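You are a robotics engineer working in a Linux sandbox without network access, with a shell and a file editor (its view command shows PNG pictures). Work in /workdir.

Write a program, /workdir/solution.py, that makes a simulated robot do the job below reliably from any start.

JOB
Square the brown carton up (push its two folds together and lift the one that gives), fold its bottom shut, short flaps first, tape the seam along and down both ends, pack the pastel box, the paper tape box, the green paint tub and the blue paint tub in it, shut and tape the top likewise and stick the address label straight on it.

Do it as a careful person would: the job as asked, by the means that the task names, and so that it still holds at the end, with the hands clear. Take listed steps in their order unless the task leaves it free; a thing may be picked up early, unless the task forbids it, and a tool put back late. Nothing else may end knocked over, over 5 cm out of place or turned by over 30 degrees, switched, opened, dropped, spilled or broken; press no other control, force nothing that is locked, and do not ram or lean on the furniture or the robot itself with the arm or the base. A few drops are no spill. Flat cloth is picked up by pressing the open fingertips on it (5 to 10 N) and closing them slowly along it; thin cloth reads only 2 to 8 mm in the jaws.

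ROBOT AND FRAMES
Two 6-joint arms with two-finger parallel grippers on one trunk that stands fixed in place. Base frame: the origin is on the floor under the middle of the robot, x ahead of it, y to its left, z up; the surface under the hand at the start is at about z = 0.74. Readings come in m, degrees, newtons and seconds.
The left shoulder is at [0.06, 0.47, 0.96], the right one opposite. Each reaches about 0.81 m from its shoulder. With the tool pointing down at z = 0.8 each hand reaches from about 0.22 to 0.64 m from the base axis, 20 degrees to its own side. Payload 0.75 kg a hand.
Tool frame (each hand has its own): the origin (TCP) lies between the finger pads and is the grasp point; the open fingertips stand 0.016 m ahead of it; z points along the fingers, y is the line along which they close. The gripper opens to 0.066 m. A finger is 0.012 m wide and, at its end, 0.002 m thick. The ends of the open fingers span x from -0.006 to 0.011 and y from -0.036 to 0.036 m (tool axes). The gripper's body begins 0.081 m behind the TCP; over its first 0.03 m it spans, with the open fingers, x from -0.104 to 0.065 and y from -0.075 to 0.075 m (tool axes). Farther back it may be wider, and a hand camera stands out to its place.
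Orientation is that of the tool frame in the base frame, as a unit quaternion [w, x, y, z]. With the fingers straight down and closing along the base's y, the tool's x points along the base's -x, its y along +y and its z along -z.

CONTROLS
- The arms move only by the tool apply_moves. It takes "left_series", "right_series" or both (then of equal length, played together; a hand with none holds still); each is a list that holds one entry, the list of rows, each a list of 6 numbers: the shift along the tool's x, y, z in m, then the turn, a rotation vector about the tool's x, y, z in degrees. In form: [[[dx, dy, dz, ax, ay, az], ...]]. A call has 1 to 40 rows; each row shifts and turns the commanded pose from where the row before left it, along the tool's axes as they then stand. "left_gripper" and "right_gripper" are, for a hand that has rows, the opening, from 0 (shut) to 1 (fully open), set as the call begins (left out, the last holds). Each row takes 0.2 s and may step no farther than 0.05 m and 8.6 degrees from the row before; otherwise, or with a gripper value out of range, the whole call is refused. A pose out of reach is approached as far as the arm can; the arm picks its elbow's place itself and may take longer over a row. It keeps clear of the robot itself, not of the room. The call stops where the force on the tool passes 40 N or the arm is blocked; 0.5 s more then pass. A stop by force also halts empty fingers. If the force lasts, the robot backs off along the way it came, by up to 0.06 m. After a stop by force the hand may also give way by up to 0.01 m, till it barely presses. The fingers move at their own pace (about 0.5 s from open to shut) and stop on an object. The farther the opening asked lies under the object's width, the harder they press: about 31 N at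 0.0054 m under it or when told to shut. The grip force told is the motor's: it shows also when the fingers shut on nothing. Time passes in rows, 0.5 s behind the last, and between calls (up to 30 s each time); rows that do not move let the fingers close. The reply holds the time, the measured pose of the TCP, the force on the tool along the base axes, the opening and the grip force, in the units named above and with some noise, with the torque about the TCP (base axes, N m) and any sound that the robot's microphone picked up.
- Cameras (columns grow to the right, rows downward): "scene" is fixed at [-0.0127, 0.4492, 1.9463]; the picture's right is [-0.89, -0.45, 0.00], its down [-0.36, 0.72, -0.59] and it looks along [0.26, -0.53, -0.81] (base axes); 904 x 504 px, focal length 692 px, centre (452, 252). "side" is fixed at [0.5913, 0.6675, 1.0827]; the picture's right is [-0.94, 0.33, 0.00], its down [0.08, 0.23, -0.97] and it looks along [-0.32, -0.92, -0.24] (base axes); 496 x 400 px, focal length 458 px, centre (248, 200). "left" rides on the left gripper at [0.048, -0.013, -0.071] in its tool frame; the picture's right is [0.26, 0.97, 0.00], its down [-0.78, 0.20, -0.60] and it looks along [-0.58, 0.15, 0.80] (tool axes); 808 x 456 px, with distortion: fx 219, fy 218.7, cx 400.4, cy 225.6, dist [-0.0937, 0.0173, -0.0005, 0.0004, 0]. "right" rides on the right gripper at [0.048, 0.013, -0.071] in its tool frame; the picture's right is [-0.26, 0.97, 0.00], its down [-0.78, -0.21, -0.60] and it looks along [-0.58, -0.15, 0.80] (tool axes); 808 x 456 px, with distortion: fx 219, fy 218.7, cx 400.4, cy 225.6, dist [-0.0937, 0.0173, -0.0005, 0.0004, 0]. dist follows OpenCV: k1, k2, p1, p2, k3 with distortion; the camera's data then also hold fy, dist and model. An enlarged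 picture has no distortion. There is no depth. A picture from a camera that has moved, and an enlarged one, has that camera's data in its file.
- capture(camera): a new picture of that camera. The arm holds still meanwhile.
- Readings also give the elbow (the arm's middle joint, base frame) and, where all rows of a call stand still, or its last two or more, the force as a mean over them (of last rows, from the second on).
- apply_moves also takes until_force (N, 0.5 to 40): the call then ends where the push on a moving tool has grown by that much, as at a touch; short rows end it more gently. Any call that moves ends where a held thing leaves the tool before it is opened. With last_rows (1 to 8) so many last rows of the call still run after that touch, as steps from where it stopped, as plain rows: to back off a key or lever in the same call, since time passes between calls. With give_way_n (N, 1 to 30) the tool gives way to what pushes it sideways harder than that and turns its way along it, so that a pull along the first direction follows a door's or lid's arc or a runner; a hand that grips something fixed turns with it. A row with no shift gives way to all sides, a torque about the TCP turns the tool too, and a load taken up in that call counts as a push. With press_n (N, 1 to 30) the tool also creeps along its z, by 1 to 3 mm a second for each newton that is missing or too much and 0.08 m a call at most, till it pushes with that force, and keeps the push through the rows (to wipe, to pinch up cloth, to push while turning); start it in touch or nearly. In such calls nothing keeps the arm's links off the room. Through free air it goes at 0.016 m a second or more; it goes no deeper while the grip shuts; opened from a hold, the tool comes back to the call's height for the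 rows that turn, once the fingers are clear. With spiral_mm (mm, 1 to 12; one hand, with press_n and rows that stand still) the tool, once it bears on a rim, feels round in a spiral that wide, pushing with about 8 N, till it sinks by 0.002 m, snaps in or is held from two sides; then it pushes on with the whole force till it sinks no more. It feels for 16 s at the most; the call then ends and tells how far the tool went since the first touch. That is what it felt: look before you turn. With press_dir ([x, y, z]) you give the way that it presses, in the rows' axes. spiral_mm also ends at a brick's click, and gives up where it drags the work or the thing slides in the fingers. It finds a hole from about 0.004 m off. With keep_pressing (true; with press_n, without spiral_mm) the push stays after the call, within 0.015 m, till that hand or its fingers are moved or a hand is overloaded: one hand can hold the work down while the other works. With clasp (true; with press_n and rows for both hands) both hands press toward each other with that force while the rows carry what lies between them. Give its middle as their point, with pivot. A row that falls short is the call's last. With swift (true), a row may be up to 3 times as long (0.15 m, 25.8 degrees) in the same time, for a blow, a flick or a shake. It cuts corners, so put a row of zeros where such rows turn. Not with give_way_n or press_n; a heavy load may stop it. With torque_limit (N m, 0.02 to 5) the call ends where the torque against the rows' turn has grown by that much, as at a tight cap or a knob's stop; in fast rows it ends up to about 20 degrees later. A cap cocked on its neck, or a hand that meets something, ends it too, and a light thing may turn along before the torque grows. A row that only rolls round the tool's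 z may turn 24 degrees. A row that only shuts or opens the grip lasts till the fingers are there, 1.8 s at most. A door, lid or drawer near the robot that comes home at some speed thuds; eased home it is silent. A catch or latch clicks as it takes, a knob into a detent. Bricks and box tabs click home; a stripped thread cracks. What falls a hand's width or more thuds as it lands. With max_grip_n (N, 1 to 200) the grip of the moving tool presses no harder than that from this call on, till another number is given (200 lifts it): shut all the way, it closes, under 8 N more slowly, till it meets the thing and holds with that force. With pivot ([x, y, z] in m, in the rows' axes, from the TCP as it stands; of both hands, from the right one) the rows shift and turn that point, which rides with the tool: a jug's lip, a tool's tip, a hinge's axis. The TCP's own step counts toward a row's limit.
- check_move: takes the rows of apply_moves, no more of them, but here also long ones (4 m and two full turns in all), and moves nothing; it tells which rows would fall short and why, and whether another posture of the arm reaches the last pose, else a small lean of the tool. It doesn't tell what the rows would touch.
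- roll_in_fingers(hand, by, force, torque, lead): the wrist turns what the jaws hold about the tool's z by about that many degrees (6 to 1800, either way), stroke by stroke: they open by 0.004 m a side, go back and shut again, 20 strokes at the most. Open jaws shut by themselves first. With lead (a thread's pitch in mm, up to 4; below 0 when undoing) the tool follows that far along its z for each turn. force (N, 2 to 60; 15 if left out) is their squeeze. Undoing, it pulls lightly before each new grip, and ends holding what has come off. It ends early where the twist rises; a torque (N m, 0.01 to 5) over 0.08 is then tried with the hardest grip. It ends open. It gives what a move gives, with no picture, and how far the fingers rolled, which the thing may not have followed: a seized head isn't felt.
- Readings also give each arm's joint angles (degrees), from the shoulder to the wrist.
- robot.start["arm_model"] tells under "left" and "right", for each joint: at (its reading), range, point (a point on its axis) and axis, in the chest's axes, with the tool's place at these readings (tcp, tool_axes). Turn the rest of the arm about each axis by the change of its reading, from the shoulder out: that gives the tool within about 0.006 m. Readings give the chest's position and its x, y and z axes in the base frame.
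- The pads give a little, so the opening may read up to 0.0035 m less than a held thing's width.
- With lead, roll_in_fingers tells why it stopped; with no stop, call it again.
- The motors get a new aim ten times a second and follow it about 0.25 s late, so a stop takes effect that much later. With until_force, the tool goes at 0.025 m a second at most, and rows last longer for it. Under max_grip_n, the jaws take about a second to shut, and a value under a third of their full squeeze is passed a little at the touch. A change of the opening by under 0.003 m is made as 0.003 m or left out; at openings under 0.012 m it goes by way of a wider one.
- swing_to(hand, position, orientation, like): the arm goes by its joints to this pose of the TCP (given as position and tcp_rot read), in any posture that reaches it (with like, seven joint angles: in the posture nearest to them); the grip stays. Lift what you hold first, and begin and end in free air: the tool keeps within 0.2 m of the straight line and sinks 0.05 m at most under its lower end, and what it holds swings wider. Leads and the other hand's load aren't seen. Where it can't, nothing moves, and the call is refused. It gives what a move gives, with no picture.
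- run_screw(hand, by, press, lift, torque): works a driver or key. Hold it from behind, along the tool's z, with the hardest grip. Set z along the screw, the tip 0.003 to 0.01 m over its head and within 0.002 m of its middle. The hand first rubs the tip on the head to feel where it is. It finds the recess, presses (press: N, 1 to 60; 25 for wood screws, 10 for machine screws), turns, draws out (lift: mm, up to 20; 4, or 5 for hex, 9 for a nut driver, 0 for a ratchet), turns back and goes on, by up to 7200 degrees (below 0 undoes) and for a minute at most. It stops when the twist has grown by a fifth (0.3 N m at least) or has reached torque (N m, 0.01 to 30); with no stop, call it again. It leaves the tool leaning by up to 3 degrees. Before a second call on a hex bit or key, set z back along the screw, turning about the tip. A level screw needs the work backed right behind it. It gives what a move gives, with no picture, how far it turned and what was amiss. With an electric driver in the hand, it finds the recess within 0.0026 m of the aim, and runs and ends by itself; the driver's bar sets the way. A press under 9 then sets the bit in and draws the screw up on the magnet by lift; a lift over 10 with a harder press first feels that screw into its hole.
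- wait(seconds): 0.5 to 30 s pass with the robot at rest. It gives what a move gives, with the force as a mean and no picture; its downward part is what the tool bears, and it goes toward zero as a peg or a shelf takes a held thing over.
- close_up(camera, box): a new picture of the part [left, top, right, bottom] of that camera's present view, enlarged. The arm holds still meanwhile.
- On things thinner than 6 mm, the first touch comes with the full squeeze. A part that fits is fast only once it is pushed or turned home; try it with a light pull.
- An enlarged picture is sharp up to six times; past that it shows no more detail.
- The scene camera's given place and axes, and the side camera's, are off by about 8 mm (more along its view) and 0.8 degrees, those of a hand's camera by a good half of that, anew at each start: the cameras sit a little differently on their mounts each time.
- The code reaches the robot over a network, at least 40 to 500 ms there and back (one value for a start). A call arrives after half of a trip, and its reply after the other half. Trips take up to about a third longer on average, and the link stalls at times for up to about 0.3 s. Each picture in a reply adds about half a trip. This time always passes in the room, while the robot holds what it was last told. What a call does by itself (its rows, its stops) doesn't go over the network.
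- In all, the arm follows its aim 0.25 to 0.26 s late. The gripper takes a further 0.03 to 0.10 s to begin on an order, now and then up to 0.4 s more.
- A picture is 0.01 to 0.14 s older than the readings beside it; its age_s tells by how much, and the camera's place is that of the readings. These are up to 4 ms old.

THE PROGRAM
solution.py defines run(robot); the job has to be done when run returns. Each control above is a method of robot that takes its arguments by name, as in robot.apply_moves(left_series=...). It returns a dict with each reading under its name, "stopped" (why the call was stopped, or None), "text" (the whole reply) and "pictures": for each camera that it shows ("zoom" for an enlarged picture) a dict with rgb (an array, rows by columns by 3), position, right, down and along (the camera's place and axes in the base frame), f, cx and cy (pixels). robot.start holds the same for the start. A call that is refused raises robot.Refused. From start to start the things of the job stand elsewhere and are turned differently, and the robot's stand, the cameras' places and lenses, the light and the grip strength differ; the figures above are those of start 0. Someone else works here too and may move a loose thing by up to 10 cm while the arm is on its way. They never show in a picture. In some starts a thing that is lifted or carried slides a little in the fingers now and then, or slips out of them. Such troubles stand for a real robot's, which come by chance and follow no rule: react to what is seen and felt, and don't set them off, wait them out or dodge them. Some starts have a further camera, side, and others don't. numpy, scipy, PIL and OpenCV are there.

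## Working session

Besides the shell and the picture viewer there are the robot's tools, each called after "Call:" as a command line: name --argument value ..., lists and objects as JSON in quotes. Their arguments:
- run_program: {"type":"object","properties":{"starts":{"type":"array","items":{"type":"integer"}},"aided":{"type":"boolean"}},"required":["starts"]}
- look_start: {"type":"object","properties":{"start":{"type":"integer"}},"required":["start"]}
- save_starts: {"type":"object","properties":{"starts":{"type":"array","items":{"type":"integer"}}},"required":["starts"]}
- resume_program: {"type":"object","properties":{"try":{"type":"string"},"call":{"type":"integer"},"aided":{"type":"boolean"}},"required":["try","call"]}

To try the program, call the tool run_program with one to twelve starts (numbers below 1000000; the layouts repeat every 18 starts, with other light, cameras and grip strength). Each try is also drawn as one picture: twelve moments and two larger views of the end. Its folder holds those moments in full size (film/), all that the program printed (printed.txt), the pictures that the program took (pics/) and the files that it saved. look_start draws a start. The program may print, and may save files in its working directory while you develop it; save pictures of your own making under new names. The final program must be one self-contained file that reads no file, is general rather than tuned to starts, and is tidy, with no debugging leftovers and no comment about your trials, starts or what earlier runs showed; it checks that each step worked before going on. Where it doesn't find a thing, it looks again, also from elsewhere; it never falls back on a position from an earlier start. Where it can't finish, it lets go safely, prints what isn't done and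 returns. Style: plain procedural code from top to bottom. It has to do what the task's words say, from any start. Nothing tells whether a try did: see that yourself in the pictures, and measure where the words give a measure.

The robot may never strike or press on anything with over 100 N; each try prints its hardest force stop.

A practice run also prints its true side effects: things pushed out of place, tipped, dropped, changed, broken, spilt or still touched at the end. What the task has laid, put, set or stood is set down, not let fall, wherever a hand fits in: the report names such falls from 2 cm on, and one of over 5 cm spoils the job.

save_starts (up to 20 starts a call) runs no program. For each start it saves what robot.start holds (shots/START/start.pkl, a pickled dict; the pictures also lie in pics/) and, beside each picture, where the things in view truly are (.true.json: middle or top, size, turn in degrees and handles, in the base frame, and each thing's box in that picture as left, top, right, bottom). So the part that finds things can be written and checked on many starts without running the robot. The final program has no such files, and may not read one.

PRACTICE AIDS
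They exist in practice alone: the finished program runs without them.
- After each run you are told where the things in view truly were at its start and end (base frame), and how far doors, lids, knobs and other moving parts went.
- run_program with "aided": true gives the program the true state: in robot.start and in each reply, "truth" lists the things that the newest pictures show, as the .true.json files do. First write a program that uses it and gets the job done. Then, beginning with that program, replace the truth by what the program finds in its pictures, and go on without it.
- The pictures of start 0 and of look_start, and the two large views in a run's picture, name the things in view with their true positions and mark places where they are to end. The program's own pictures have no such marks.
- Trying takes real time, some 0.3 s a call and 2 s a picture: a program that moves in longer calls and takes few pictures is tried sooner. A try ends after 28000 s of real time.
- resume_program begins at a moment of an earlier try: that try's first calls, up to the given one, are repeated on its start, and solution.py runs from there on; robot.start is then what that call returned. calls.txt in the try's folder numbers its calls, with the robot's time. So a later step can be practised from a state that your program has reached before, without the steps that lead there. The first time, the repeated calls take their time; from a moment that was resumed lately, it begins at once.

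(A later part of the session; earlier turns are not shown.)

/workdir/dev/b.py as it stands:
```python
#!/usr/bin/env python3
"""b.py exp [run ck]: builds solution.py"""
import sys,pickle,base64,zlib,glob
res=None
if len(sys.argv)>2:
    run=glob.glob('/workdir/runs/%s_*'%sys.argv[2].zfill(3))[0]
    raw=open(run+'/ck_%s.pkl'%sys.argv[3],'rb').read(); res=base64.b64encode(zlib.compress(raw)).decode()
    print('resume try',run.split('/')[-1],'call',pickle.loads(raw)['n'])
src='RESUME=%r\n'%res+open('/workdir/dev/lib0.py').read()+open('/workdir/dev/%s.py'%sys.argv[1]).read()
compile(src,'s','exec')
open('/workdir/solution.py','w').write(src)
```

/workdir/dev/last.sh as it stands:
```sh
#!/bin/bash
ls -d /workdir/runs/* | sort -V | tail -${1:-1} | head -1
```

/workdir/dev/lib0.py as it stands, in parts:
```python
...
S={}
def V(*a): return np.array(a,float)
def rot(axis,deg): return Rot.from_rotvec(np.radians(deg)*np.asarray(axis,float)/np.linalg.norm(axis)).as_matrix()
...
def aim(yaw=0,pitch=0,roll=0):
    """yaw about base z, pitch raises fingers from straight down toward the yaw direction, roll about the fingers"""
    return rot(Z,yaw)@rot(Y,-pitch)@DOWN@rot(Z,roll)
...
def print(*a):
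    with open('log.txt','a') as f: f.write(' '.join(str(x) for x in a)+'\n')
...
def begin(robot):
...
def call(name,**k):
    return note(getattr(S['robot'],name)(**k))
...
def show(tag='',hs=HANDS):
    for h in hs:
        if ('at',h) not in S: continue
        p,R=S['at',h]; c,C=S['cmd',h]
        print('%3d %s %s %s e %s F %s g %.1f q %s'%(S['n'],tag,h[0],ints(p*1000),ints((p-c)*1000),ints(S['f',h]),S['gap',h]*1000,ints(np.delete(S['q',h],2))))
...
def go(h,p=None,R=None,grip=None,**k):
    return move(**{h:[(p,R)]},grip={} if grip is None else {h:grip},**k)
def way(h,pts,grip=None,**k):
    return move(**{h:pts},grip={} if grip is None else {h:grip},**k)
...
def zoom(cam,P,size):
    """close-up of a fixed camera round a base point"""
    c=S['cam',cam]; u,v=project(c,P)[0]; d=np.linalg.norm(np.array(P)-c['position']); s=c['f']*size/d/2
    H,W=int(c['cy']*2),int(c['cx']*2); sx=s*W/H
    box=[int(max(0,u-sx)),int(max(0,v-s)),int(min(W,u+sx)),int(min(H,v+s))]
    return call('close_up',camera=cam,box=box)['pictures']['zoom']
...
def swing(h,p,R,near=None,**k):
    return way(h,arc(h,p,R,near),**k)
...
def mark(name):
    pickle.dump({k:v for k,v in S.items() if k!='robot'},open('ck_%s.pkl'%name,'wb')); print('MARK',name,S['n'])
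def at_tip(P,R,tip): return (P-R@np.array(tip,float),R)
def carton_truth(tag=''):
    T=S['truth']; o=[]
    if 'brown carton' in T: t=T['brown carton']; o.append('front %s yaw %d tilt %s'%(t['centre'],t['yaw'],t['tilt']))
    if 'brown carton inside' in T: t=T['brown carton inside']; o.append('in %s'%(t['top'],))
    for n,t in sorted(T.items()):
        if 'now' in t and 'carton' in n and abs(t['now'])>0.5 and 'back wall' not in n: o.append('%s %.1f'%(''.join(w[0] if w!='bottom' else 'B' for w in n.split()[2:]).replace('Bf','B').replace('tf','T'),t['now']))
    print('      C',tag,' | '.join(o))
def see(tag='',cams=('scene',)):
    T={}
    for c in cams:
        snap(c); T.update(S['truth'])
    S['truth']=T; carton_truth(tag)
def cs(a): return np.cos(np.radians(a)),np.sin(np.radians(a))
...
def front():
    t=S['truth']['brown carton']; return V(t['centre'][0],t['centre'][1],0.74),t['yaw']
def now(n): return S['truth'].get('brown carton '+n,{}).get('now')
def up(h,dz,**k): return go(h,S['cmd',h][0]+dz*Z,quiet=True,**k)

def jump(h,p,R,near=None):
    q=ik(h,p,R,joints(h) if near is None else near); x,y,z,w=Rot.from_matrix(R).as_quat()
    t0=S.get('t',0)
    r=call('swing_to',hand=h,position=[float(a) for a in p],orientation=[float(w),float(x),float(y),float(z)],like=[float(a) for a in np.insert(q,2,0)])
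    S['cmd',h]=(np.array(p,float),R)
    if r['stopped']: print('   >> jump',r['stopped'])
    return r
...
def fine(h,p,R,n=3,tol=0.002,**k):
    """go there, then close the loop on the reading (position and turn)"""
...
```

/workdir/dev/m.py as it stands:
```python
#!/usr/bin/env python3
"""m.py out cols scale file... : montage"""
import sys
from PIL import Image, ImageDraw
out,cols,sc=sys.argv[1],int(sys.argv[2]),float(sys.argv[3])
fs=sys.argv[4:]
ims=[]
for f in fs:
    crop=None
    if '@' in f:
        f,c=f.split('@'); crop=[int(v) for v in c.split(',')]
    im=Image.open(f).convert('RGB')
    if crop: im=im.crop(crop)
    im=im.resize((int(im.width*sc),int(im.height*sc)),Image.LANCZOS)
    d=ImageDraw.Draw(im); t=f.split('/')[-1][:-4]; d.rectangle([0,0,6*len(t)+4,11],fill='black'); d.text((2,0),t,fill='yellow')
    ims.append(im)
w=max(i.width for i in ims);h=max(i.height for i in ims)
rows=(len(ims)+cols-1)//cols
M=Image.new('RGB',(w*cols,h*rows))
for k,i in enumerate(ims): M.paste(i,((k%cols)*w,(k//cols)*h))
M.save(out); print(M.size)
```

View /workdir/runs/026_start7/film.png

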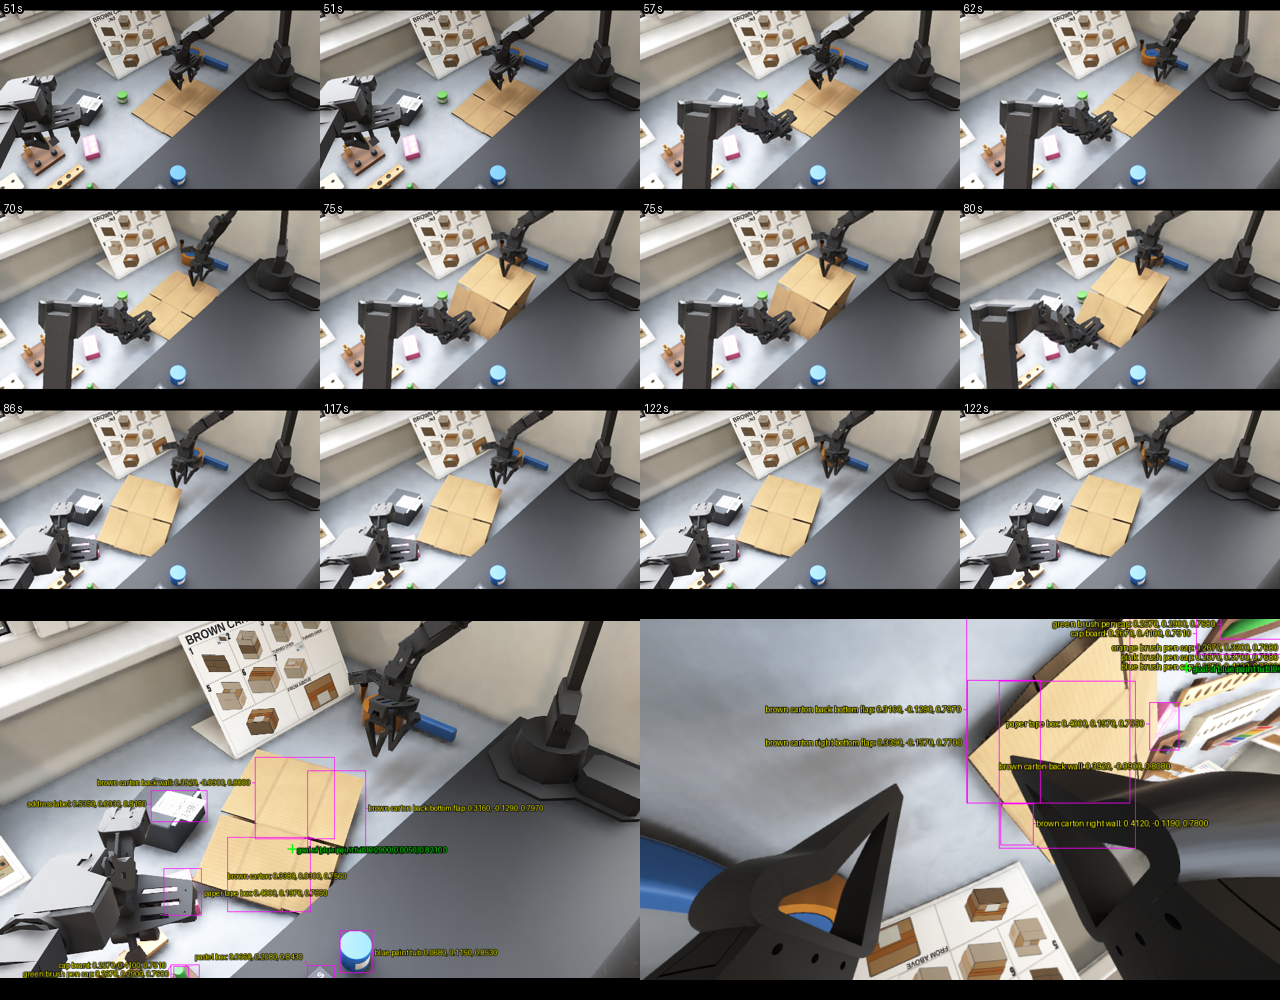

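```bash
cd /workdir; ls runs/026_start7/pics | grep png; python3 dev/m.py pics/a.png 2 1 $(ls runs/026_start7/pics/*zoom.png | head -1) runs/026_start7/film/06*; grep -A14 opened runs/021_start7/log.txt | cut -c1-150
```

```text
035_scene.png
055_zoom.png
061_zoom.png
066_scene.png
(1808, 504)
      C opened front [0.322, -0.111, 0.742] yaw -87 tilt 0 | in [0.277, -0.113, 0.814] | lw 12.2
 37  r 321,-337,823 e 0,2,3 F -4,-20,-3 g 0.0 q 19,6,135,19,37,-1
      C R 30 front [0.324, -0.111, 0.742] yaw -86 tilt 0 | in [0.279, -0.114, 0.814] | lw 31.3
 38  r 321,-313,856 e 1,4,6 F -5,-16,1 g 0.0 q 24,2,132,17,43,6
      C R 45 front [0.324, -0.111, 0.742] yaw -86 tilt 0 | in [0.28, -0.115, 0.814] | lw 48.5
 39  r 319,-280,879 e 0,8,7 F 0,-8,-1 g 0.0 q 29,0,128,15,46,14
      C R 60 front [0.324, -0.112, 0.743] yaw -86 tilt 1 | in [0.28, -0.116, 0.815] | lw 65.5
 40  r 313,-244,895 e -4,10,9 F -10,-9,-1 g 0.0 q 36,1,124,14,49,21
      C R 75 front [0.323, -0.113, 0.745] yaw -87 tilt 0 | in [0.278, -0.115, 0.817] | lw 80.7
      C rest front [0.321, -0.119, 0.742] yaw -86 tilt 0 | in [0.277, -0.121, 0.813] | fT 1.2 | lw 28.5
MARK a 42
 45  l 311,6,771 e -2,4,-6 F -4,6,8 g 66.1 q 50,46,112,135,50,-163
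 47  r 324,-232,864 e -5,-4,-5 F -10,-7,2 g 66.1 q 27,7,128,43,42,-99
      C over 90 front [0.321, -0.119, 0.742] yaw -86 tilt 0 | in [0.277, -0.121, 0.813] | fT 1.2 | lw 28.5
      C rest front [0.321, -0.119, 0.742] yaw -86 tilt 0 | in [0.277, -0.121, 0.813] | fT 1.2 | lw 28.5
```

View /workdir/pics/a.png

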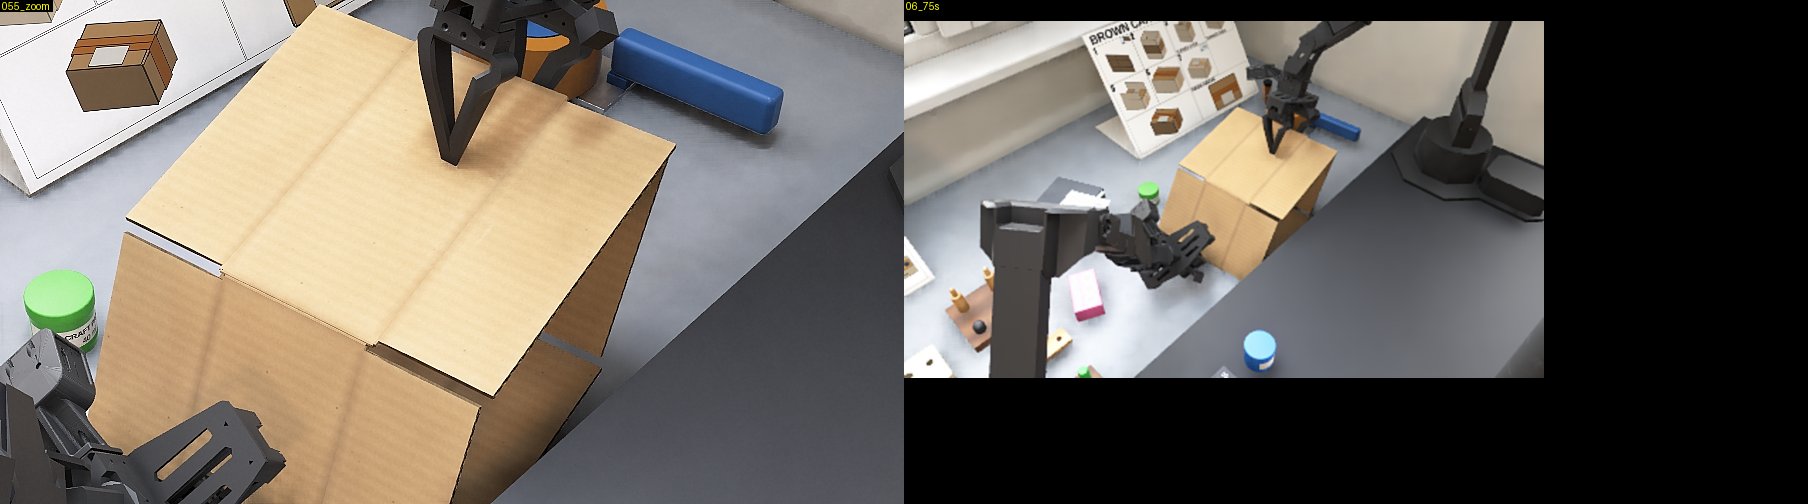

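```bash
cd /workdir
cat > dev/e8.py <<'EOF'
def lw():
    for n in ('left wall','right wall'):
        if now(n) is not None: return now(n)
    return 180-now('back wall')
def run(robot):
    begin(robot); T=(0.002,0,0.015)
    c,yaw=front(); u=rot(Z,yaw)@X; v=np.cross(Z,u); c=c-0.015*v-0.008*u; RR=aim(yaw+180,12,90)
    def at(th,r=0.14):
        co,si=cs(th); return at_tip(c+(0.104+r*co)*u+(r*si-0.008)*Z,RR,T)
    way('right',[at_tip(c+0.25*u+0.12*Z,RR,T),at_tip(c+0.25*u+0.04*Z,RR,T)],quiet=True)
    for W in (30,60,120):
        way('right',[at(t,0.135) for t in (30,45,60,76)],step=0.008); carton_truth('up')
        for k in range(W//30): call('wait',seconds=30); print(S['t'],lw(),S['f','right'],S['f','left'])
        for t in (65,55,45,35,25):
            way('right',[at(t,0.13)],step=0.004,quiet=True); print(t,lw())
        carton_truth('rest')
        call('wait',seconds=30); carton_truth('rest 30')
    mark('a')
EOF
python3 dev/b.py e8 21 a
```

```text
resume try 021_start7 call 42
```

Call:
resume_program --try "021_start7" --call 42 --aided true

```text
start 7: the program ran to its end; ended at 425 s after 29 calls; force stops 0; side effects: kit carton left is still touched; kit paint blue is still touched; kit pastels is still touched; kit carton right is still touched; picture: runs/027_start7/film.png
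truly, at the start (base frame, m): brown carton middle [0.351, -0.136, 0.742], turned -66.0 degrees; pastel box middle [0.305, 0.077, 0.75], turned -4.0 degrees; brown carton inside top [0.311, -0.154, 0.813], turned -66.0 degrees; paper tape box middle [0.4, 0.196, 0.755], turned -26.0 degrees; green paint tub middle [0.51, -0.047, 0.76], turned -75.0 degrees; blue paint tub middle [0.429, 0.042, 0.76], turned 22.0 degrees; address label middle [0.535, 0.093, 0.815], turned -66.0 degrees; brown carton back wall middle [0.407, -0.264, 0.751], turned to 178.0 degrees (shut 90.0, open 0.0); brown carton back top flap middle [0.486, -0.23, 0.751], turned to 0.0 degrees (shut 90.0, open 0.0); brown carton back bottom flap middle [0.328, -0.299, 0.751], turned to 0.0 degrees (shut 90.0, open 0.0); brown carton front top flap middle [0.431, -0.102, 0.742], turned to 0.0 degrees (shut 90.0, open 0.0); brown carton left wall middle [0.339, -0.108, 0.748], turned to 2.0 degrees (shut 90.0, open 0.0); brown carton front bottom flap middle [0.272, -0.17, 0.742], turned to 0.0 degrees (shut 90.0, open 0.0); brown carton left top flap middle [0.415, -0.076, 0.748], turned to 0.0 degrees (shut 90.0, open 0.0); blue tape gun middle [0.437, -0.494, 0.769], turned 4.0 degrees; brown carton left bottom flap middle [0.264, -0.141, 0.748], turned to 0.0 degrees (shut 90.0, open 0.0)
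truly, at the end (base frame, m): brown carton middle [0.321, -0.115, 0.742], turned -87.0 degrees; pastel box middle [0.066, 0.208, 0.843], turned -91.0 degrees; brown carton inside top [0.277, -0.118, 0.814], turned -87.0 degrees; paper tape box middle [0.4, 0.196, 0.755], turned -26.0 degrees; green paint tub middle [0.51, -0.047, 0.76], turned -75.0 degrees; blue paint tub middle [0.068, 0.115, 0.853], turned -19.0 degrees; address label middle [0.535, 0.093, 0.815], turned -66.0 degrees; brown carton right wall middle [0.33, -0.261, 0.797], turned to 50.6 degrees (shut 90.0, open 0.0); brown carton left wall middle [0.318, -0.058, 0.8], turned to 50.6 degrees (shut 90.0, open 0.0); brown carton right bottom flap middle [0.248, -0.266, 0.796], turned to 0.0 degrees (shut 90.0, open 0.0); brown carton left bottom flap middle [0.236, -0.063, 0.8], turned to 0.0 degrees (shut 90.0, open 0.0); brown carton left top flap middle [0.4, -0.053, 0.8], turned to 0.0 degrees (shut 90.0, open 0.0); brown carton back wall middle [0.327, -0.204, 0.854], turned to 129.4 degrees (shut 90.0, open 0.0); brown carton front bottom flap middle [0.235, -0.12, 0.742], turned to 0.4 degrees (shut 90.0, open 0.0); brown carton back bottom flap middle [0.241, -0.209, 0.854], turned to 0.0 degrees (shut 90.0, open 0.0); brown carton front top flap middle [0.408, -0.11, 0.743], turned to 1.0 degrees (shut 90.0, open 0.0)
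truly, parts that move: brown carton back wall turns from 90 (shut) to 0 (open) degrees: 178 at the start, 96.2 to 178 on the way, 129.4 at the end; brown carton back top flap turns from 90 (shut) to 0 (open) degrees: 0 at the start, 0 to 0 on the way, 0 at the end; brown carton back bottom flap turns from 90 (shut) to 0 (open) degrees: 0 at the start, 0 to 0 on the way, 0 at the end; brown carton front top flap turns from 90 (shut) to 0 (open) degrees: 0 at the start, 0 to 1.1 on the way, 1 at the end; brown carton left wall turns from 90 (shut) to 0 (open) degrees: 2 at the start, 2 to 83.8 on the way, 50.6 at the end; brown carton front bottom flap turns from 90 (shut) to 0 (open) degrees: 0 at the start, 0 to 0.4 on the way, 0.4 at the end; brown carton left top flap turns from 90 (shut) to 0 (open) degrees: 0 at the start, 0 to 0 on the way, 0 at the end; brown carton left bottom flap turns from 90 (shut) to 0 (open) degrees: 0 at the start, 0 to 0 on the way, 0 at the end
```

```bash
cd /workdir; cat $(dev/last.sh)/log.txt | cut -c1-150
```

```text
 44  r 315,-241,887 e -2,10,10 F -10,-10,-1 g 0.0 q 36,2,124,14,47,22
      C up front [0.319, -0.113, 0.746] yaw -90 tilt 0 | in [0.274, -0.113, 0.817] | lw 82.4 | rw 82.4
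115.2 83.8 [-3.8  -5.02  1.06] [0.92 4.28 2.55]
65 76.7
55 69.1
45 61.7
35 55.0
25 50.5
      C rest front [0.32, -0.114, 0.743] yaw -87 tilt 0 | in [0.276, -0.117, 0.814] | lw 50.5 | rw 50.5
      C rest 30 front [0.32, -0.114, 0.742] yaw -88 tilt 0 | in [0.275, -0.117, 0.814] | fT 1.1 | lw 49.8 | rw 49.8
 52  r 314,-242,883 e -3,10,5 F -5,-7,-4 g 0.0 q 36,3,124,14,47,22
      C up front [0.317, -0.115, 0.759] yaw -89 tilt 8 | in [0.272, -0.106, 0.829] | lw 77.2 | rw 77.2
189.3 77.4 [-1.09 -2.42 -1.39] [0.42 2.07 1.23]
219.8 77.4 [ 0.28 -0.91  0.02] [0.29 2.07 1.19]
65 71.7
55 64.6
45 60.6
35 55.5
25 51.1
      C rest front [0.321, -0.115, 0.742] yaw -87 tilt 0 | in [0.277, -0.118, 0.814] | fT 1.1 | lw 51.1 | rw 51.1
      C rest 30 front [0.321, -0.115, 0.742] yaw -87 tilt 0 | in [0.276, -0.117, 0.814] | fT 1.1 | lw 50.5 | rw 50.5
 61  r 313,-242,880 e -4,10,2 F -3,-6,-6 g 0.0 q 36,3,124,14,47,22
      C up front [0.319, -0.115, 0.758] yaw -88 tilt 8 | in [0.272, -0.107, 0.828] | fT 1.1 | lw 77.8 | rw 77.8
293.9 77.4 [ 0.34 -1.36 -2.66] [0.35 1.71 0.91]
324.4 77.3 [ 0.79 -0.55 -0.4 ] [0.31 1.74 0.92]
354.9 77.1 [ 0.5  -0.6  -0.05] [0.34 1.7  0.9 ]
385.5 77.1 [ 0.31 -0.8   0.11] [0.33 1.7  0.88]
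65 71.7
55 65.1
45 60.6
35 56.3
25 51.2
      C rest front [0.322, -0.115, 0.742] yaw -86 tilt 0 | in [0.277, -0.118, 0.814] | fT 1.0 | lw 51.2 | rw 51.2
      C rest 30 front [0.321, -0.115, 0.742] yaw -87 tilt 0 | in [0.277, -0.118, 0.814] | fT 1.0 | lw 50.6 | rw 50.6
MARK a 71
```

```bash
cd /workdir
cat >> dev/lib0.py <<'EOF'
def lw():
    for n in ('left wall','right wall'):
        if now(n) is not None: return now(n)
    return 180-now('back wall')
def pause(t): return call('wait',seconds=t)
def press(h,pts,force,d=-Z,**k):
    """rows under a constant push along base direction d"""
    return way(h,pts,press_n=force,press_dir=[float(a) for a in S['cmd',h][1].T@d],quiet=True,**k)
EOF
cat > dev/e13.py <<'EOF'
def run(robot):
    begin(robot); T=(0.002,0,0.015)
    c,yaw=front(); u=rot(Z,yaw)@X; v=np.cross(Z,u); c=c-0.015*v-0.008*u; RR=aim(yaw+180,12,90)
    def at(th,r=0.14):
        co,si=cs(th); return at_tip(c+(0.104+r*co)*u+(r*si-0.008)*Z,RR,T)
    way('right',[at_tip(c+0.25*u+0.12*Z,RR,T),at_tip(c+0.25*u+0.04*Z,RR,T)],quiet=True)
    way('right',[at(t,0.135) for t in (30,45,60,76)],step=0.008); carton_truth('up')
    pause(30)
    way('right',[at(t,0.13) for t in (65,55,45,35)]+[at(35,0.16)],step=0.005,quiet=True); carton_truth('rest')
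    up('right',0.08); mark('a')
    c,yaw=front(); u=rot(Z,yaw)@X; R=aim(yaw+90); th=lw()
    def top(t):
        co,si=cs(t); return c+(0.045+0.133*co)*u+(0.007+0.133*si+0.016)*Z
    swing('right',top(th)+0.05*Z,R,grip=0.066,quiet=True); fine('right',top(th)+0.012*Z,R)
    def arcs(a,b,force):
        o=S['cmd','right'][0]-top(a)
        press('right',[(top(t)+o,R) for t in np.linspace(a,b,max(2,int(abs(b-a)/2.5)))[1:]],force,step=0.01); show('arc %d'%b,['right']); carton_truth()
    go('right',top(th)-0.004*Z+S['cmd','right'][0]-S['at','right'][0],step=0.004); carton_truth('on')
    arcs(lw(),65,4); arcs(65,80,4)
    go('left',S['cmd','left'][0]-0.08*u+0.04*Z,step=0.01); carton_truth('no fence')
    jump('left',V(0.25,0.3,0.95),aim(-40,20))
    arcs(80,100,4); arcs(100,120,4); mark('b')
    pause(30); carton_truth('held'); zoom('scene',c+0.07*Z,0.35)
    arcs(120,100,3); arcs(100,85,3)
    up('right',0.06,step=0.005); see('free'); pause(10); see('10 s')
    mark('c')
EOF
python3 dev/b.py e13 21 a
```

```text
resume try 021_start7 call 42
```

Call:
resume_program --try "021_start7" --call 42 --aided true

```text
start 7: the program ran to its end; ended at 190 s after 24 calls; force stops 0; side effects: kit paint blue is still touched; kit pastels is still touched; picture: runs/028_start7/film.png
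truly, at the start (base frame, m): brown carton middle [0.351, -0.136, 0.742], turned -66.0 degrees; pastel box middle [0.305, 0.077, 0.75], turned -4.0 degrees; brown carton inside top [0.311, -0.154, 0.813], turned -66.0 degrees; paper tape box middle [0.4, 0.196, 0.755], turned -26.0 degrees; green paint tub middle [0.51, -0.047, 0.76], turned -75.0 degrees; blue paint tub middle [0.429, 0.042, 0.76], turned 22.0 degrees; address label middle [0.535, 0.093, 0.815], turned -66.0 degrees; brown carton back wall middle [0.407, -0.264, 0.751], turned to 178.0 degrees (shut 90.0, open 0.0); brown carton back top flap middle [0.486, -0.23, 0.751], turned to 0.0 degrees (shut 90.0, open 0.0); brown carton back bottom flap middle [0.328, -0.299, 0.751], turned to 0.0 degrees (shut 90.0, open 0.0); brown carton front top flap middle [0.431, -0.102, 0.742], turned to 0.0 degrees (shut 90.0, open 0.0); brown carton left wall middle [0.339, -0.108, 0.748], turned to 2.0 degrees (shut 90.0, open 0.0); brown carton front bottom flap middle [0.272, -0.17, 0.742], turned to 0.0 degrees (shut 90.0, open 0.0); brown carton left top flap middle [0.415, -0.076, 0.748], turned to 0.0 degrees (shut 90.0, open 0.0); blue tape gun middle [0.437, -0.494, 0.769], turned 4.0 degrees; brown carton left bottom flap middle [0.264, -0.141, 0.748], turned to 0.0 degrees (shut 90.0, open 0.0)
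truly, at the end (base frame, m): brown carton middle [0.32, -0.095, 0.742], turned -87.0 degrees; pastel box middle [0.066, 0.208, 0.843], turned -91.0 degrees; brown carton inside top [0.275, -0.097, 0.813], turned -87.0 degrees; paper tape box middle [0.4, 0.196, 0.755], turned -26.0 degrees; green paint tub middle [0.51, -0.047, 0.76], turned -75.0 degrees; blue paint tub middle [0.068, 0.115, 0.853], turned -19.0 degrees; address label middle [0.535, 0.093, 0.815], turned -66.0 degrees; brown carton back wall middle [0.326, -0.225, 0.798], turned to 158.0 degrees (shut 90.0, open 0.0); brown carton back bottom flap middle [0.24, -0.229, 0.798], turned to 0.0 degrees (shut 90.0, open 0.0); brown carton back top flap middle [0.412, -0.221, 0.798], turned to 0.0 degrees (shut 90.0, open 0.0); brown carton left wall middle [0.318, -0.059, 0.772], turned to 22.0 degrees (shut 90.0, open 0.0); brown carton right bottom flap middle [0.245, -0.264, 0.768], turned to 0.0 degrees (shut 90.0, open 0.0); brown carton left bottom flap middle [0.236, -0.063, 0.772], turned to 0.0 degrees (shut 90.0, open 0.0); brown carton front bottom flap middle [0.233, -0.099, 0.742], turned to 0.4 degrees (shut 90.0, open 0.0); brown carton left top flap middle [0.4, -0.056, 0.772], turned to 0.0 degrees (shut 90.0, open 0.0); green brush pen cap middle [0.267, 0.29, 0.768], turned -90.0 degrees
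truly, parts that move: brown carton back wall turns from 90 (shut) to 0 (open) degrees: 178 at the start, 96.3 to 178 on the way, 158 at the end; brown carton back top flap turns from 90 (shut) to 0 (open) degrees: 0 at the start, 0 to 0 on the way, 0 at the end; brown carton back bottom flap turns from 90 (shut) to 0 (open) degrees: 0 at the start, 0 to 0 on the way, 0 at the end; brown carton front top flap turns from 90 (shut) to 0 (open) degrees: 0 at the start, 0 to 1.1 on the way, 1.1 at the end; brown carton left wall turns from 90 (shut) to 0 (open) degrees: 2 at the start, 2 to 83.7 on the way, 22 at the end; brown carton front bottom flap turns from 90 (shut) to 0 (open) degrees: 0 at the start, 0 to 0.4 on the way, 0.4 at the end; brown carton left top flap turns from 90 (shut) to 0 (open) degrees: 0 at the start, 0 to 0 on the way, 0 at the end; brown carton left bottom flap turns from 90 (shut) to 0 (open) degrees: 0 at the start, 0 to 0 on the way, 0 at the end
```

```bash
cd /workdir; cat $(dev/last.sh)/log.txt | grep -v ' stop r' | cut -c1-150
```

```text
 44  r 315,-241,887 e -2,10,9 F -10,-10,-1 g 0.0 q 36,2,124,14,47,22
      C up front [0.319, -0.113, 0.746] yaw -90 tilt 1 | in [0.274, -0.113, 0.818] | lw 82.5 | rw 82.5
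      C rest front [0.32, -0.115, 0.742] yaw -87 tilt 0 | in [0.276, -0.117, 0.814] | lw 39.8 | rw 39.8
MARK a 47
 51 fine 0,0,-1 r 327,-262,859 e 2,17,14 F 3,3,6 g 66.1 q 38,9,120,0,51,35
 52  r 329,-263,845 e 3,16,14 F 3,2,7 g 66.1 q 38,11,121,0,49,34
      C on front [0.32, -0.114, 0.742] yaw -87 tilt 0 | in [0.276, -0.117, 0.814] | lw 35.4 | rw 35.4
 53 arc 65 r 320,-215,868 e 0,0,0 F -8,-9,-1 g 66.1 q 44,11,115,0,53,41
      C  front [0.32, -0.114, 0.742] yaw -87 tilt 0 | in [0.276, -0.117, 0.814] | lw 33.2 | rw 33.2
 54 arc 80 r 319,-183,869 e 0,0,0 F -9,-11,-2 g 66.1 q 48,15,108,0,57,45
      C  front [0.32, -0.114, 0.742] yaw -87 tilt 0 | in [0.276, -0.117, 0.814] | lw 33.2 | rw 33.2
 55  l 287,76,781 e -1,0,-7 F 4,-9,-9 g 0.0 q 50,28,122,101,23,-64
      C no fence front [0.32, -0.114, 0.742] yaw -87 tilt 0 | in [0.275, -0.116, 0.813] | lw 33.2 | rw 33.2
 57 arc 100 r 318,-137,854 e 0,0,0 F -9,-11,0 g 66.1 q 52,22,100,0,58,49
      C  front [0.32, -0.114, 0.742] yaw -87 tilt 0 | in [0.275, -0.116, 0.813] | fT 1.1 | lw 33.2 | rw 33.2
 58 arc 120 r 316,-95,822 e 0,0,0 F -7,-13,3 g 66.1 q 56,31,93,0,57,53
      C  front [0.32, -0.092, 0.742] yaw -87 tilt 0 | in [0.275, -0.094, 0.813] | fT 1.1 | lw 24.5 | rw 24.5
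MARK b 58
      C held front [0.32, -0.091, 0.742] yaw -87 tilt 0 | in [0.275, -0.093, 0.813] | fT 1.1 | lw 24.1 | rw 24.1
 61 arc 100 r 317,-135,815 e 0,0,0 F 8,13,-4 g 66.1 q 52,27,101,0,53,49
      C  front [0.32, -0.093, 0.742] yaw -87 tilt 0 | in [0.275, -0.095, 0.813] | fT 1.1 | lw 21.3 | rw 21.3
 62 arc 85 r 318,-168,809 e 0,0,0 F 9,12,-4 g 65.7 q 50,24,109,0,48,47
      C  front [0.32, -0.095, 0.742] yaw -87 tilt 0 | in [0.275, -0.097, 0.813] | fT 1.1 | lw 18.9 | rw 18.9
      C free front [0.32, -0.095, 0.742] yaw -87 tilt 0 | in [0.275, -0.097, 0.813] | lw 22.0 | rw 22.0
      C 10 s front [0.32, -0.095, 0.742] yaw -87 tilt 0 | in [0.275, -0.097, 0.813] | lw 22.0 | rw 22.0
MARK c 66
```

```bash
cd /workdir
cat > dev/e14.py <<'EOF'
def run(robot):
    begin(robot)
    c,yaw=front(); u=rot(Z,yaw)@X; v=np.cross(Z,u); c=c-0.008*u
    def at(th,dz=0,du=0):
        co,si=cs(th); R=aim(yaw+180,-max(0,th-60)*0.45,90)
        K=c+(0.102+0.135*co+du)*u+(0.006+0.135*si+dz)*Z
        return at_tip(K,R,(0.002,-0.009*np.sign(R[:,1]@u),-0.002))
    way('right',[at(28,0.06,0.04),at(28,0,0.03)],quiet=True); fine('right',*at(28,0,0.015))
    for t in (28,45,60,75):
        go('right',*at(t,-0.008*t/75),step=0.006,hold=1); carton_truth('R %d'%t)
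    go('right',*at(77,-0.02),step=0.004,hold=2); carton_truth('down'); zoom('scene',c+0.1*u+0.1*Z,0.3)
    go('left',S['cmd','left'][0]-0.06*u+0.03*Z,step=0.006); carton_truth('no fence')
    jump('left',V(0.25,0.3,0.95),aim(-40,20))
    mark('a')
    for t in (90,105,120):
        go('right',*at(t,-0.02),step=0.006,hold=1); carton_truth('over %d'%t)
    zoom('side',c+0.07*Z,0.3)
    mark('b')
    pause(30); carton_truth('held'); show('held')
    for t,dz in ((105,-0.02),(90,-0.015),(80,-0.008),(70,0),(60,0),(50,0)):
        go('right',*at(t,dz),step=0.005,hold=1); carton_truth('back %d'%t)
    up('right',0.1); see('free'); pause(20); see('20s')
    mark('c')
EOF
python3 dev/b.py e14 21 a
```

```text
resume try 021_start7 call 42
```

Call:
resume_program --try "021_start7" --call 42 --aided true

```text
start 7: the program ran to its end; ended at 169 s after 28 calls; force stops 1, the hardest at 40 N; side effects: kit paint blue is still touched; kit pastels is still touched; picture: runs/029_start7/film.png
truly, at the start (base frame, m): brown carton middle [0.351, -0.136, 0.742], turned -66.0 degrees; pastel box middle [0.305, 0.077, 0.75], turned -4.0 degrees; brown carton inside top [0.311, -0.154, 0.813], turned -66.0 degrees; paper tape box middle [0.4, 0.196, 0.755], turned -26.0 degrees; green paint tub middle [0.51, -0.047, 0.76], turned -75.0 degrees; blue paint tub middle [0.429, 0.042, 0.76], turned 22.0 degrees; address label middle [0.535, 0.093, 0.815], turned -66.0 degrees; brown carton back wall middle [0.407, -0.264, 0.751], turned to 178.0 degrees (shut 90.0, open 0.0); brown carton back top flap middle [0.486, -0.23, 0.751], turned to 0.0 degrees (shut 90.0, open 0.0); brown carton back bottom flap middle [0.328, -0.299, 0.751], turned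 to 0.0 degrees (shut 90.0, open 0.0); brown carton front top flap middle [0.431, -0.102, 0.742], turned to 0.0 degrees (shut 90.0, open 0.0); brown carton left wall middle [0.339, -0.108, 0.748], turned to 2.0 degrees (shut 90.0, open 0.0); brown carton front bottom flap middle [0.272, -0.17, 0.742], turned to 0.0 degrees (shut 90.0, open 0.0); brown carton left top flap middle [0.415, -0.076, 0.748], turned to 0.0 degrees (shut 90.0, open 0.0); blue tape gun middle [0.437, -0.494, 0.769], turned 4.0 degrees; brown carton left bottom flap middle [0.264, -0.141, 0.748], turned to 0.0 degrees (shut 90.0, open 0.0)
truly, at the end (base frame, m): brown carton middle [0.319, -0.059, 0.742], turned -85.0 degrees; pastel box middle [0.066, 0.208, 0.843], turned -91.0 degrees; brown carton inside top [0.274, -0.062, 0.813], turned -85.0 degrees; paper tape box middle [0.4, 0.196, 0.755], turned -26.0 degrees; green paint tub middle [0.51, -0.047, 0.76], turned -75.0 degrees; blue paint tub middle [0.068, 0.115, 0.853], turned -19.0 degrees; address label middle [0.535, 0.093, 0.815], turned -66.0 degrees; green brush pen cap middle [0.267, 0.29, 0.768], turned -90.0 degrees; orange brush pen cap middle [0.267, 0.33, 0.768], turned -90.0 degrees; brown carton back wall middle [0.328, -0.173, 0.826], turned to 145.0 degrees (shut 90.0, open 0.0); brown carton right wall middle [0.332, -0.217, 0.782], turned to 35.0 degrees (shut 90.0, open 0.0); brown carton back bottom flap middle [0.242, -0.18, 0.826], turned to 0.0 degrees (shut 90.0, open 0.0); brown carton back top flap middle [0.414, -0.166, 0.826], turned to 0.0 degrees (shut 90.0, open 0.0); brown carton right bottom flap middle [0.25, -0.223, 0.782], turned to 0.0 degrees (shut 90.0, open 0.0); brown carton right top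 flap middle [0.414, -0.21, 0.782], turned to -0.0 degrees (shut 90.0, open 0.0); cap board middle [0.267, 0.41, 0.751], turned -90.0 degrees
truly, parts that move: brown carton back wall turns from 90 (shut) to 0 (open) degrees: 178 at the start, 95.1 to 178 on the way, 145 at the end; brown carton back top flap turns from 90 (shut) to 0 (open) degrees: 0 at the start, 0 to 0 on the way, 0 at the end; brown carton back bottom flap turns from 90 (shut) to 0 (open) degrees: 0 at the start, 0 to 0 on the way, 0 at the end; brown carton front top flap turns from 90 (shut) to 0 (open) degrees: 0 at the start, 0 to 1.1 on the way, 1 at the end; brown carton left wall turns from 90 (shut) to 0 (open) degrees: 2 at the start, 2 to 84.9 on the way, 35 at the end; brown carton front bottom flap turns from 90 (shut) to 0 (open) degrees: 0 at the start, 0 to 0.4 on the way, 0.4 at the end; brown carton left top flap turns from 90 (shut) to 0 (open) degrees: 0 at the start, 0 to 0 on the way, 0 at the end; brown carton left bottom flap turns from 90 (shut) to 0 (open) degrees: 0 at the start, 0 to 0 on the way, 0 at the end
```

```bash
cd /workdir; cat $(dev/last.sh)/log.txt | grep -v ' stop r' | cut -c1-150
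```

```text
 47 fine 1,1,0 r 341,-355,807 e 6,19,10 F 2,1,2 g 0.0 q 22,11,130,0,38,18
 48  r 341,-341,811 e 3,0,7 F -8,-23,6 g 0.0 q 25,11,129,-1,39,21
      C R 28 front [0.323, -0.111, 0.742] yaw -86 tilt 0 | in [0.278, -0.115, 0.814] | lw 29.7 | rw 29.7
 49  r 341,-317,843 e 4,0,8 F -4,-18,7 g 0.0 q 29,8,126,-1,46,26
      C R 45 front [0.323, -0.111, 0.742] yaw -86 tilt 0 | in [0.278, -0.115, 0.814] | lw 46.5 | rw 46.5
 50  r 340,-286,867 e 5,3,12 F -6,-17,13 g 0.0 q 34,6,122,-1,50,30
      C R 60 front [0.323, -0.112, 0.743] yaw -86 tilt 1 | in [0.279, -0.116, 0.815] | lw 63.0 | rw 63.0
 51  r 336,-247,883 e 4,10,15 F -4,-11,6 g 0.0 q 42,10,114,-7,59,41
      C R 75 front [0.323, -0.113, 0.743] yaw -86 tilt 1 | in [0.278, -0.117, 0.815] | lw 80.6 | rw 80.6
   >> stopped in row 4 (right hand): the force on the tool passed its limit at 40 N (the reading []
      C down front [0.323, -0.114, 0.744] yaw -86 tilt 1 | in [0.279, -0.118, 0.815] | lw 84.8 | rw 84.8
 54  l 289,60,770 e -2,1,-9 F 6,-10,-10 g 0.0 q 52,32,118,102,22,-64
      C no fence front [0.319, -0.059, 0.742] yaw -85 tilt 0 | in [0.274, -0.062, 0.813] | lw 35.0 | rw 35.0
MARK a 55
 56  r 331,-222,869 e 0,-1,8 F -9,-10,0 g 0.0 q 48,17,107,-11,65,49
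      C over 90 front [0.319, -0.059, 0.742] yaw -85 tilt 0 | in [0.274, -0.062, 0.813] | lw 35.0 | rw 35.0
 57  r 328,-187,866 e 0,0,8 F -8,-12,0 g 0.0 q 53,25,96,-14,74,55
      C over 105 front [0.319, -0.059, 0.742] yaw -85 tilt 0 | in [0.274, -0.062, 0.813] | lw 35.0 | rw 35.0
 58  r 327,-155,853 e 1,0,8 F -8,-15,0 g 0.0 q 57,34,85,-16,83,58
      C over 120 front [0.319, -0.059, 0.742] yaw -85 tilt 0 | in [0.274, -0.062, 0.813] | fT 1.0 | lw 35.0 | rw 35.0
MARK b 59
      C held front [0.319, -0.059, 0.742] yaw -85 tilt 0 | in [0.274, -0.062, 0.813] | fT 1.0 | lw 35.0 | rw 35.0
 60 held l 249,301,945 e -1,1,-5 F 4,-3,-2 g 0.0 q 43,-28,141,-1,48,3
 60 held r 327,-153,852 e 2,1,7 F -3,-6,1 g 0.0 q 58,34,84,-16,83,58
 61  r 329,-186,857 e 1,1,-1 F 10,14,-3 g 0.0 q 54,26,95,-14,75,55
      C back 105 front [0.319, -0.059, 0.742] yaw -85 tilt 0 | in [0.274, -0.062, 0.813] | lw 35.0 | rw 35.0
 62  r 331,-221,866 e 0,1,-1 F 10,11,-3 g 0.0 q 48,18,106,-11,66,49
      C back 90 front [0.319, -0.059, 0.742] yaw -85 tilt 0 | in [0.274, -0.062, 0.813] | rw 35.0
 63  r 333,-244,872 e 1,1,1 F 10,11,-2 g 0.0 q 44,13,111,-8,62,44
      C back 80 front [0.319, -0.059, 0.742] yaw -85 tilt 0 | in [0.274, -0.062, 0.813] | rw 35.0
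 64  r 335,-266,872 e 1,2,0 F 11,9,-2 g 0.0 q 39,9,116,-5,57,37
      C back 70 front [0.319, -0.059, 0.742] yaw -85 tilt 0 | in [0.274, -0.062, 0.813] | rw 35.0
 65  r 336,-287,862 e 1,2,1 F 12,9,-3 g 0.0 q 34,7,122,0,51,29
      C back 60 front [0.319, -0.059, 0.742] yaw -85 tilt 0 | in [0.274, -0.062, 0.813] | rw 35.0
 66  r 338,-306,851 e 2,2,4 F 9,6,-1 g 0.0 q 30,7,124,0,48,26
      C back 50 front [0.319, -0.059, 0.742] yaw -85 tilt 0 | in [0.274, -0.062, 0.813] | rw 35.0
      C free front [0.319, -0.059, 0.742] yaw -85 tilt 0 | in [0.274, -0.062, 0.813] | rw 35.0
      C 20s front [0.319, -0.059, 0.742] yaw -85 tilt 0 | in [0.274, -0.062, 0.813] | rw 35.0
MARK c 70
```

```bash
cd /workdir; cat > dev/e14.py <<'EOF'
def run(robot):
    begin(robot)
    c,yaw=front(); u=rot(Z,yaw)@X; v=np.cross(Z,u); c=c-0.008*u
    def at(th,dz=0,du=0):
        co,si=cs(th); R=aim(yaw+180,-max(0,th-70)*0.5,90)
        K=c+(0.102+0.135*co+du)*u+(0.006+0.135*si+dz)*Z
        return at_tip(K,R,(0.002,-0.009*np.sign(R[:,1]@u),-0.002))
    def arcs(a,b,force,hold=0):
        o=S['cmd','right'][0]-at(a)[0]
        r=way('right',[(at(t)[0]+o,at(t)[1]) for t in np.linspace(a,b,max(2,int(abs(b-a)/2)))[1:]],press_n=force,keep_pressing=True,step=0.01,hold=hold,quiet=True)
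        show('arc %d'%b,['right']); carton_truth(); return r
    way('right',[at(28,0.06,0.04),at(28,0,0.03)],quiet=True); fine('right',*at(28,0,0.015))
    for t in (28,45,60):
        go('right',*at(t,-0.003*t/60),step=0.006,hold=1); carton_truth('R %d'%t)
    mark('a')
    r=arcs(63,76,8,4); print(r['text'][-400:])
    go('left',S['cmd','left'][0]-0.06*u+0.03*Z,step=0.004); carton_truth('no fence')
    jump('left',V(0.25,0.3,0.95),aim(-40,20)); carton_truth()
    arcs(76,100,8); arcs(100,120,6)
    zoom('side',c+0.07*Z,0.3)
    mark('b')
    pause(30); carton_truth('held'); show('held')
    arcs(120,95,5); arcs(95,80,4)
    up('right',0.1,step=0.005); see('free'); pause(20); see('20s')
    mark('c')
EOF
python3 dev/b.py e14 21 a
```

```text
resume try 021_start7 call 42
```

Call:
resume_program --try "021_start7" --call 42 --aided true

```text
start 7: the program ran to its end; ended at 165 s after 21 calls; force stops 0; side effects: kit paint blue is still touched; kit pastels is still touched; picture: runs/030_start7/film.png
truly, at the start (base frame, m): brown carton middle [0.351, -0.136, 0.742], turned -66.0 degrees; pastel box middle [0.305, 0.077, 0.75], turned -4.0 degrees; brown carton inside top [0.311, -0.154, 0.813], turned -66.0 degrees; paper tape box middle [0.4, 0.196, 0.755], turned -26.0 degrees; green paint tub middle [0.51, -0.047, 0.76], turned -75.0 degrees; blue paint tub middle [0.429, 0.042, 0.76], turned 22.0 degrees; address label middle [0.535, 0.093, 0.815], turned -66.0 degrees; brown carton back wall middle [0.407, -0.264, 0.751], turned to 178.0 degrees (shut 90.0, open 0.0); brown carton back top flap middle [0.486, -0.23, 0.751], turned to 0.0 degrees (shut 90.0, open 0.0); brown carton back bottom flap middle [0.328,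 -0.299, 0.751], turned to 0.0 degrees (shut 90.0, open 0.0); brown carton front top flap middle [0.431, -0.102, 0.742], turned to 0.0 degrees (shut 90.0, open 0.0); brown carton left wall middle [0.339, -0.108, 0.748], turned to 2.0 degrees (shut 90.0, open 0.0); brown carton front bottom flap middle [0.272, -0.17, 0.742], turned to 0.0 degrees (shut 90.0, open 0.0); brown carton left top flap middle [0.415, -0.076, 0.748], turned to 0.0 degrees (shut 90.0, open 0.0); blue tape gun middle [0.437, -0.494, 0.769], turned 4.0 degrees; brown carton left bottom flap middle [0.264, -0.141, 0.748], turned to 0.0 degrees (shut 90.0, open 0.0)
truly, at the end (base frame, m): brown carton middle [0.317, -0.078, 0.742], turned -85.0 degrees; pastel box middle [0.066, 0.208, 0.843], turned -91.0 degrees; brown carton inside top [0.273, -0.082, 0.813], turned -85.0 degrees; paper tape box middle [0.4, 0.196, 0.755], turned -26.0 degrees; green paint tub middle [0.51, -0.047, 0.76], turned -75.0 degrees; blue paint tub middle [0.068, 0.115, 0.853], turned -19.0 degrees; address label middle [0.535, 0.093, 0.815], turned -66.0 degrees; brown carton back wall middle [0.329, -0.217, 0.759], turned to 174.4 degrees (shut 90.0, open 0.0); brown carton back top flap middle [0.415, -0.21, 0.759], turned to 0.0 degrees (shut 90.0, open 0.0); brown carton back bottom flap middle [0.243, -0.224, 0.759], turned to 0.0 degrees (shut 90.0, open 0.0); green brush pen cap middle [0.267, 0.29, 0.768], turned -90.0 degrees; orange brush pen cap middle [0.267, 0.33, 0.768], turned -90.0 degrees; cap board middle [0.267, 0.41, 0.751], turned -90.0 degrees; brown carton front top flap middle [0.403, -0.071, 0.742], turned to 0.4 degrees (shut 90.0, open 0.0); brown carton front bottom flap middle [0.231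, -0.085, 0.742], turned to 0.4 degrees (shut 90.0, open 0.0); brown carton left wall middle [0.315, -0.048, 0.752], turned to 5.6 degrees (shut 90.0, open 0.0)
truly, parts that move: brown carton back wall turns from 90 (shut) to 0 (open) degrees: 178 at the start, 96.8 to 178 on the way, 174.4 at the end; brown carton back top flap turns from 90 (shut) to 0 (open) degrees: 0 at the start, 0 to 0 on the way, 0 at the end; brown carton back bottom flap turns from 90 (shut) to 0 (open) degrees: 0 at the start, 0 to 0 on the way, 0 at the end; brown carton front top flap turns from 90 (shut) to 0 (open) degrees: 0 at the start, 0 to 1.1 on the way, 0.4 at the end; brown carton left wall turns from 90 (shut) to 0 (open) degrees: 2 at the start, 2 to 83.2 on the way, 5.6 at the end; brown carton front bottom flap turns from 90 (shut) to 0 (open) degrees: 0 at the start, 0 to 0.4 on the way, 0.4 at the end; brown carton left top flap turns from 90 (shut) to 0 (open) degrees: 0 at the start, 0 to 0 on the way, 0 at the end; brown carton left bottom flap turns from 90 (shut) to 0 (open) degrees: 0 at the start, 0 to 0 on the way, 0 at the end
```

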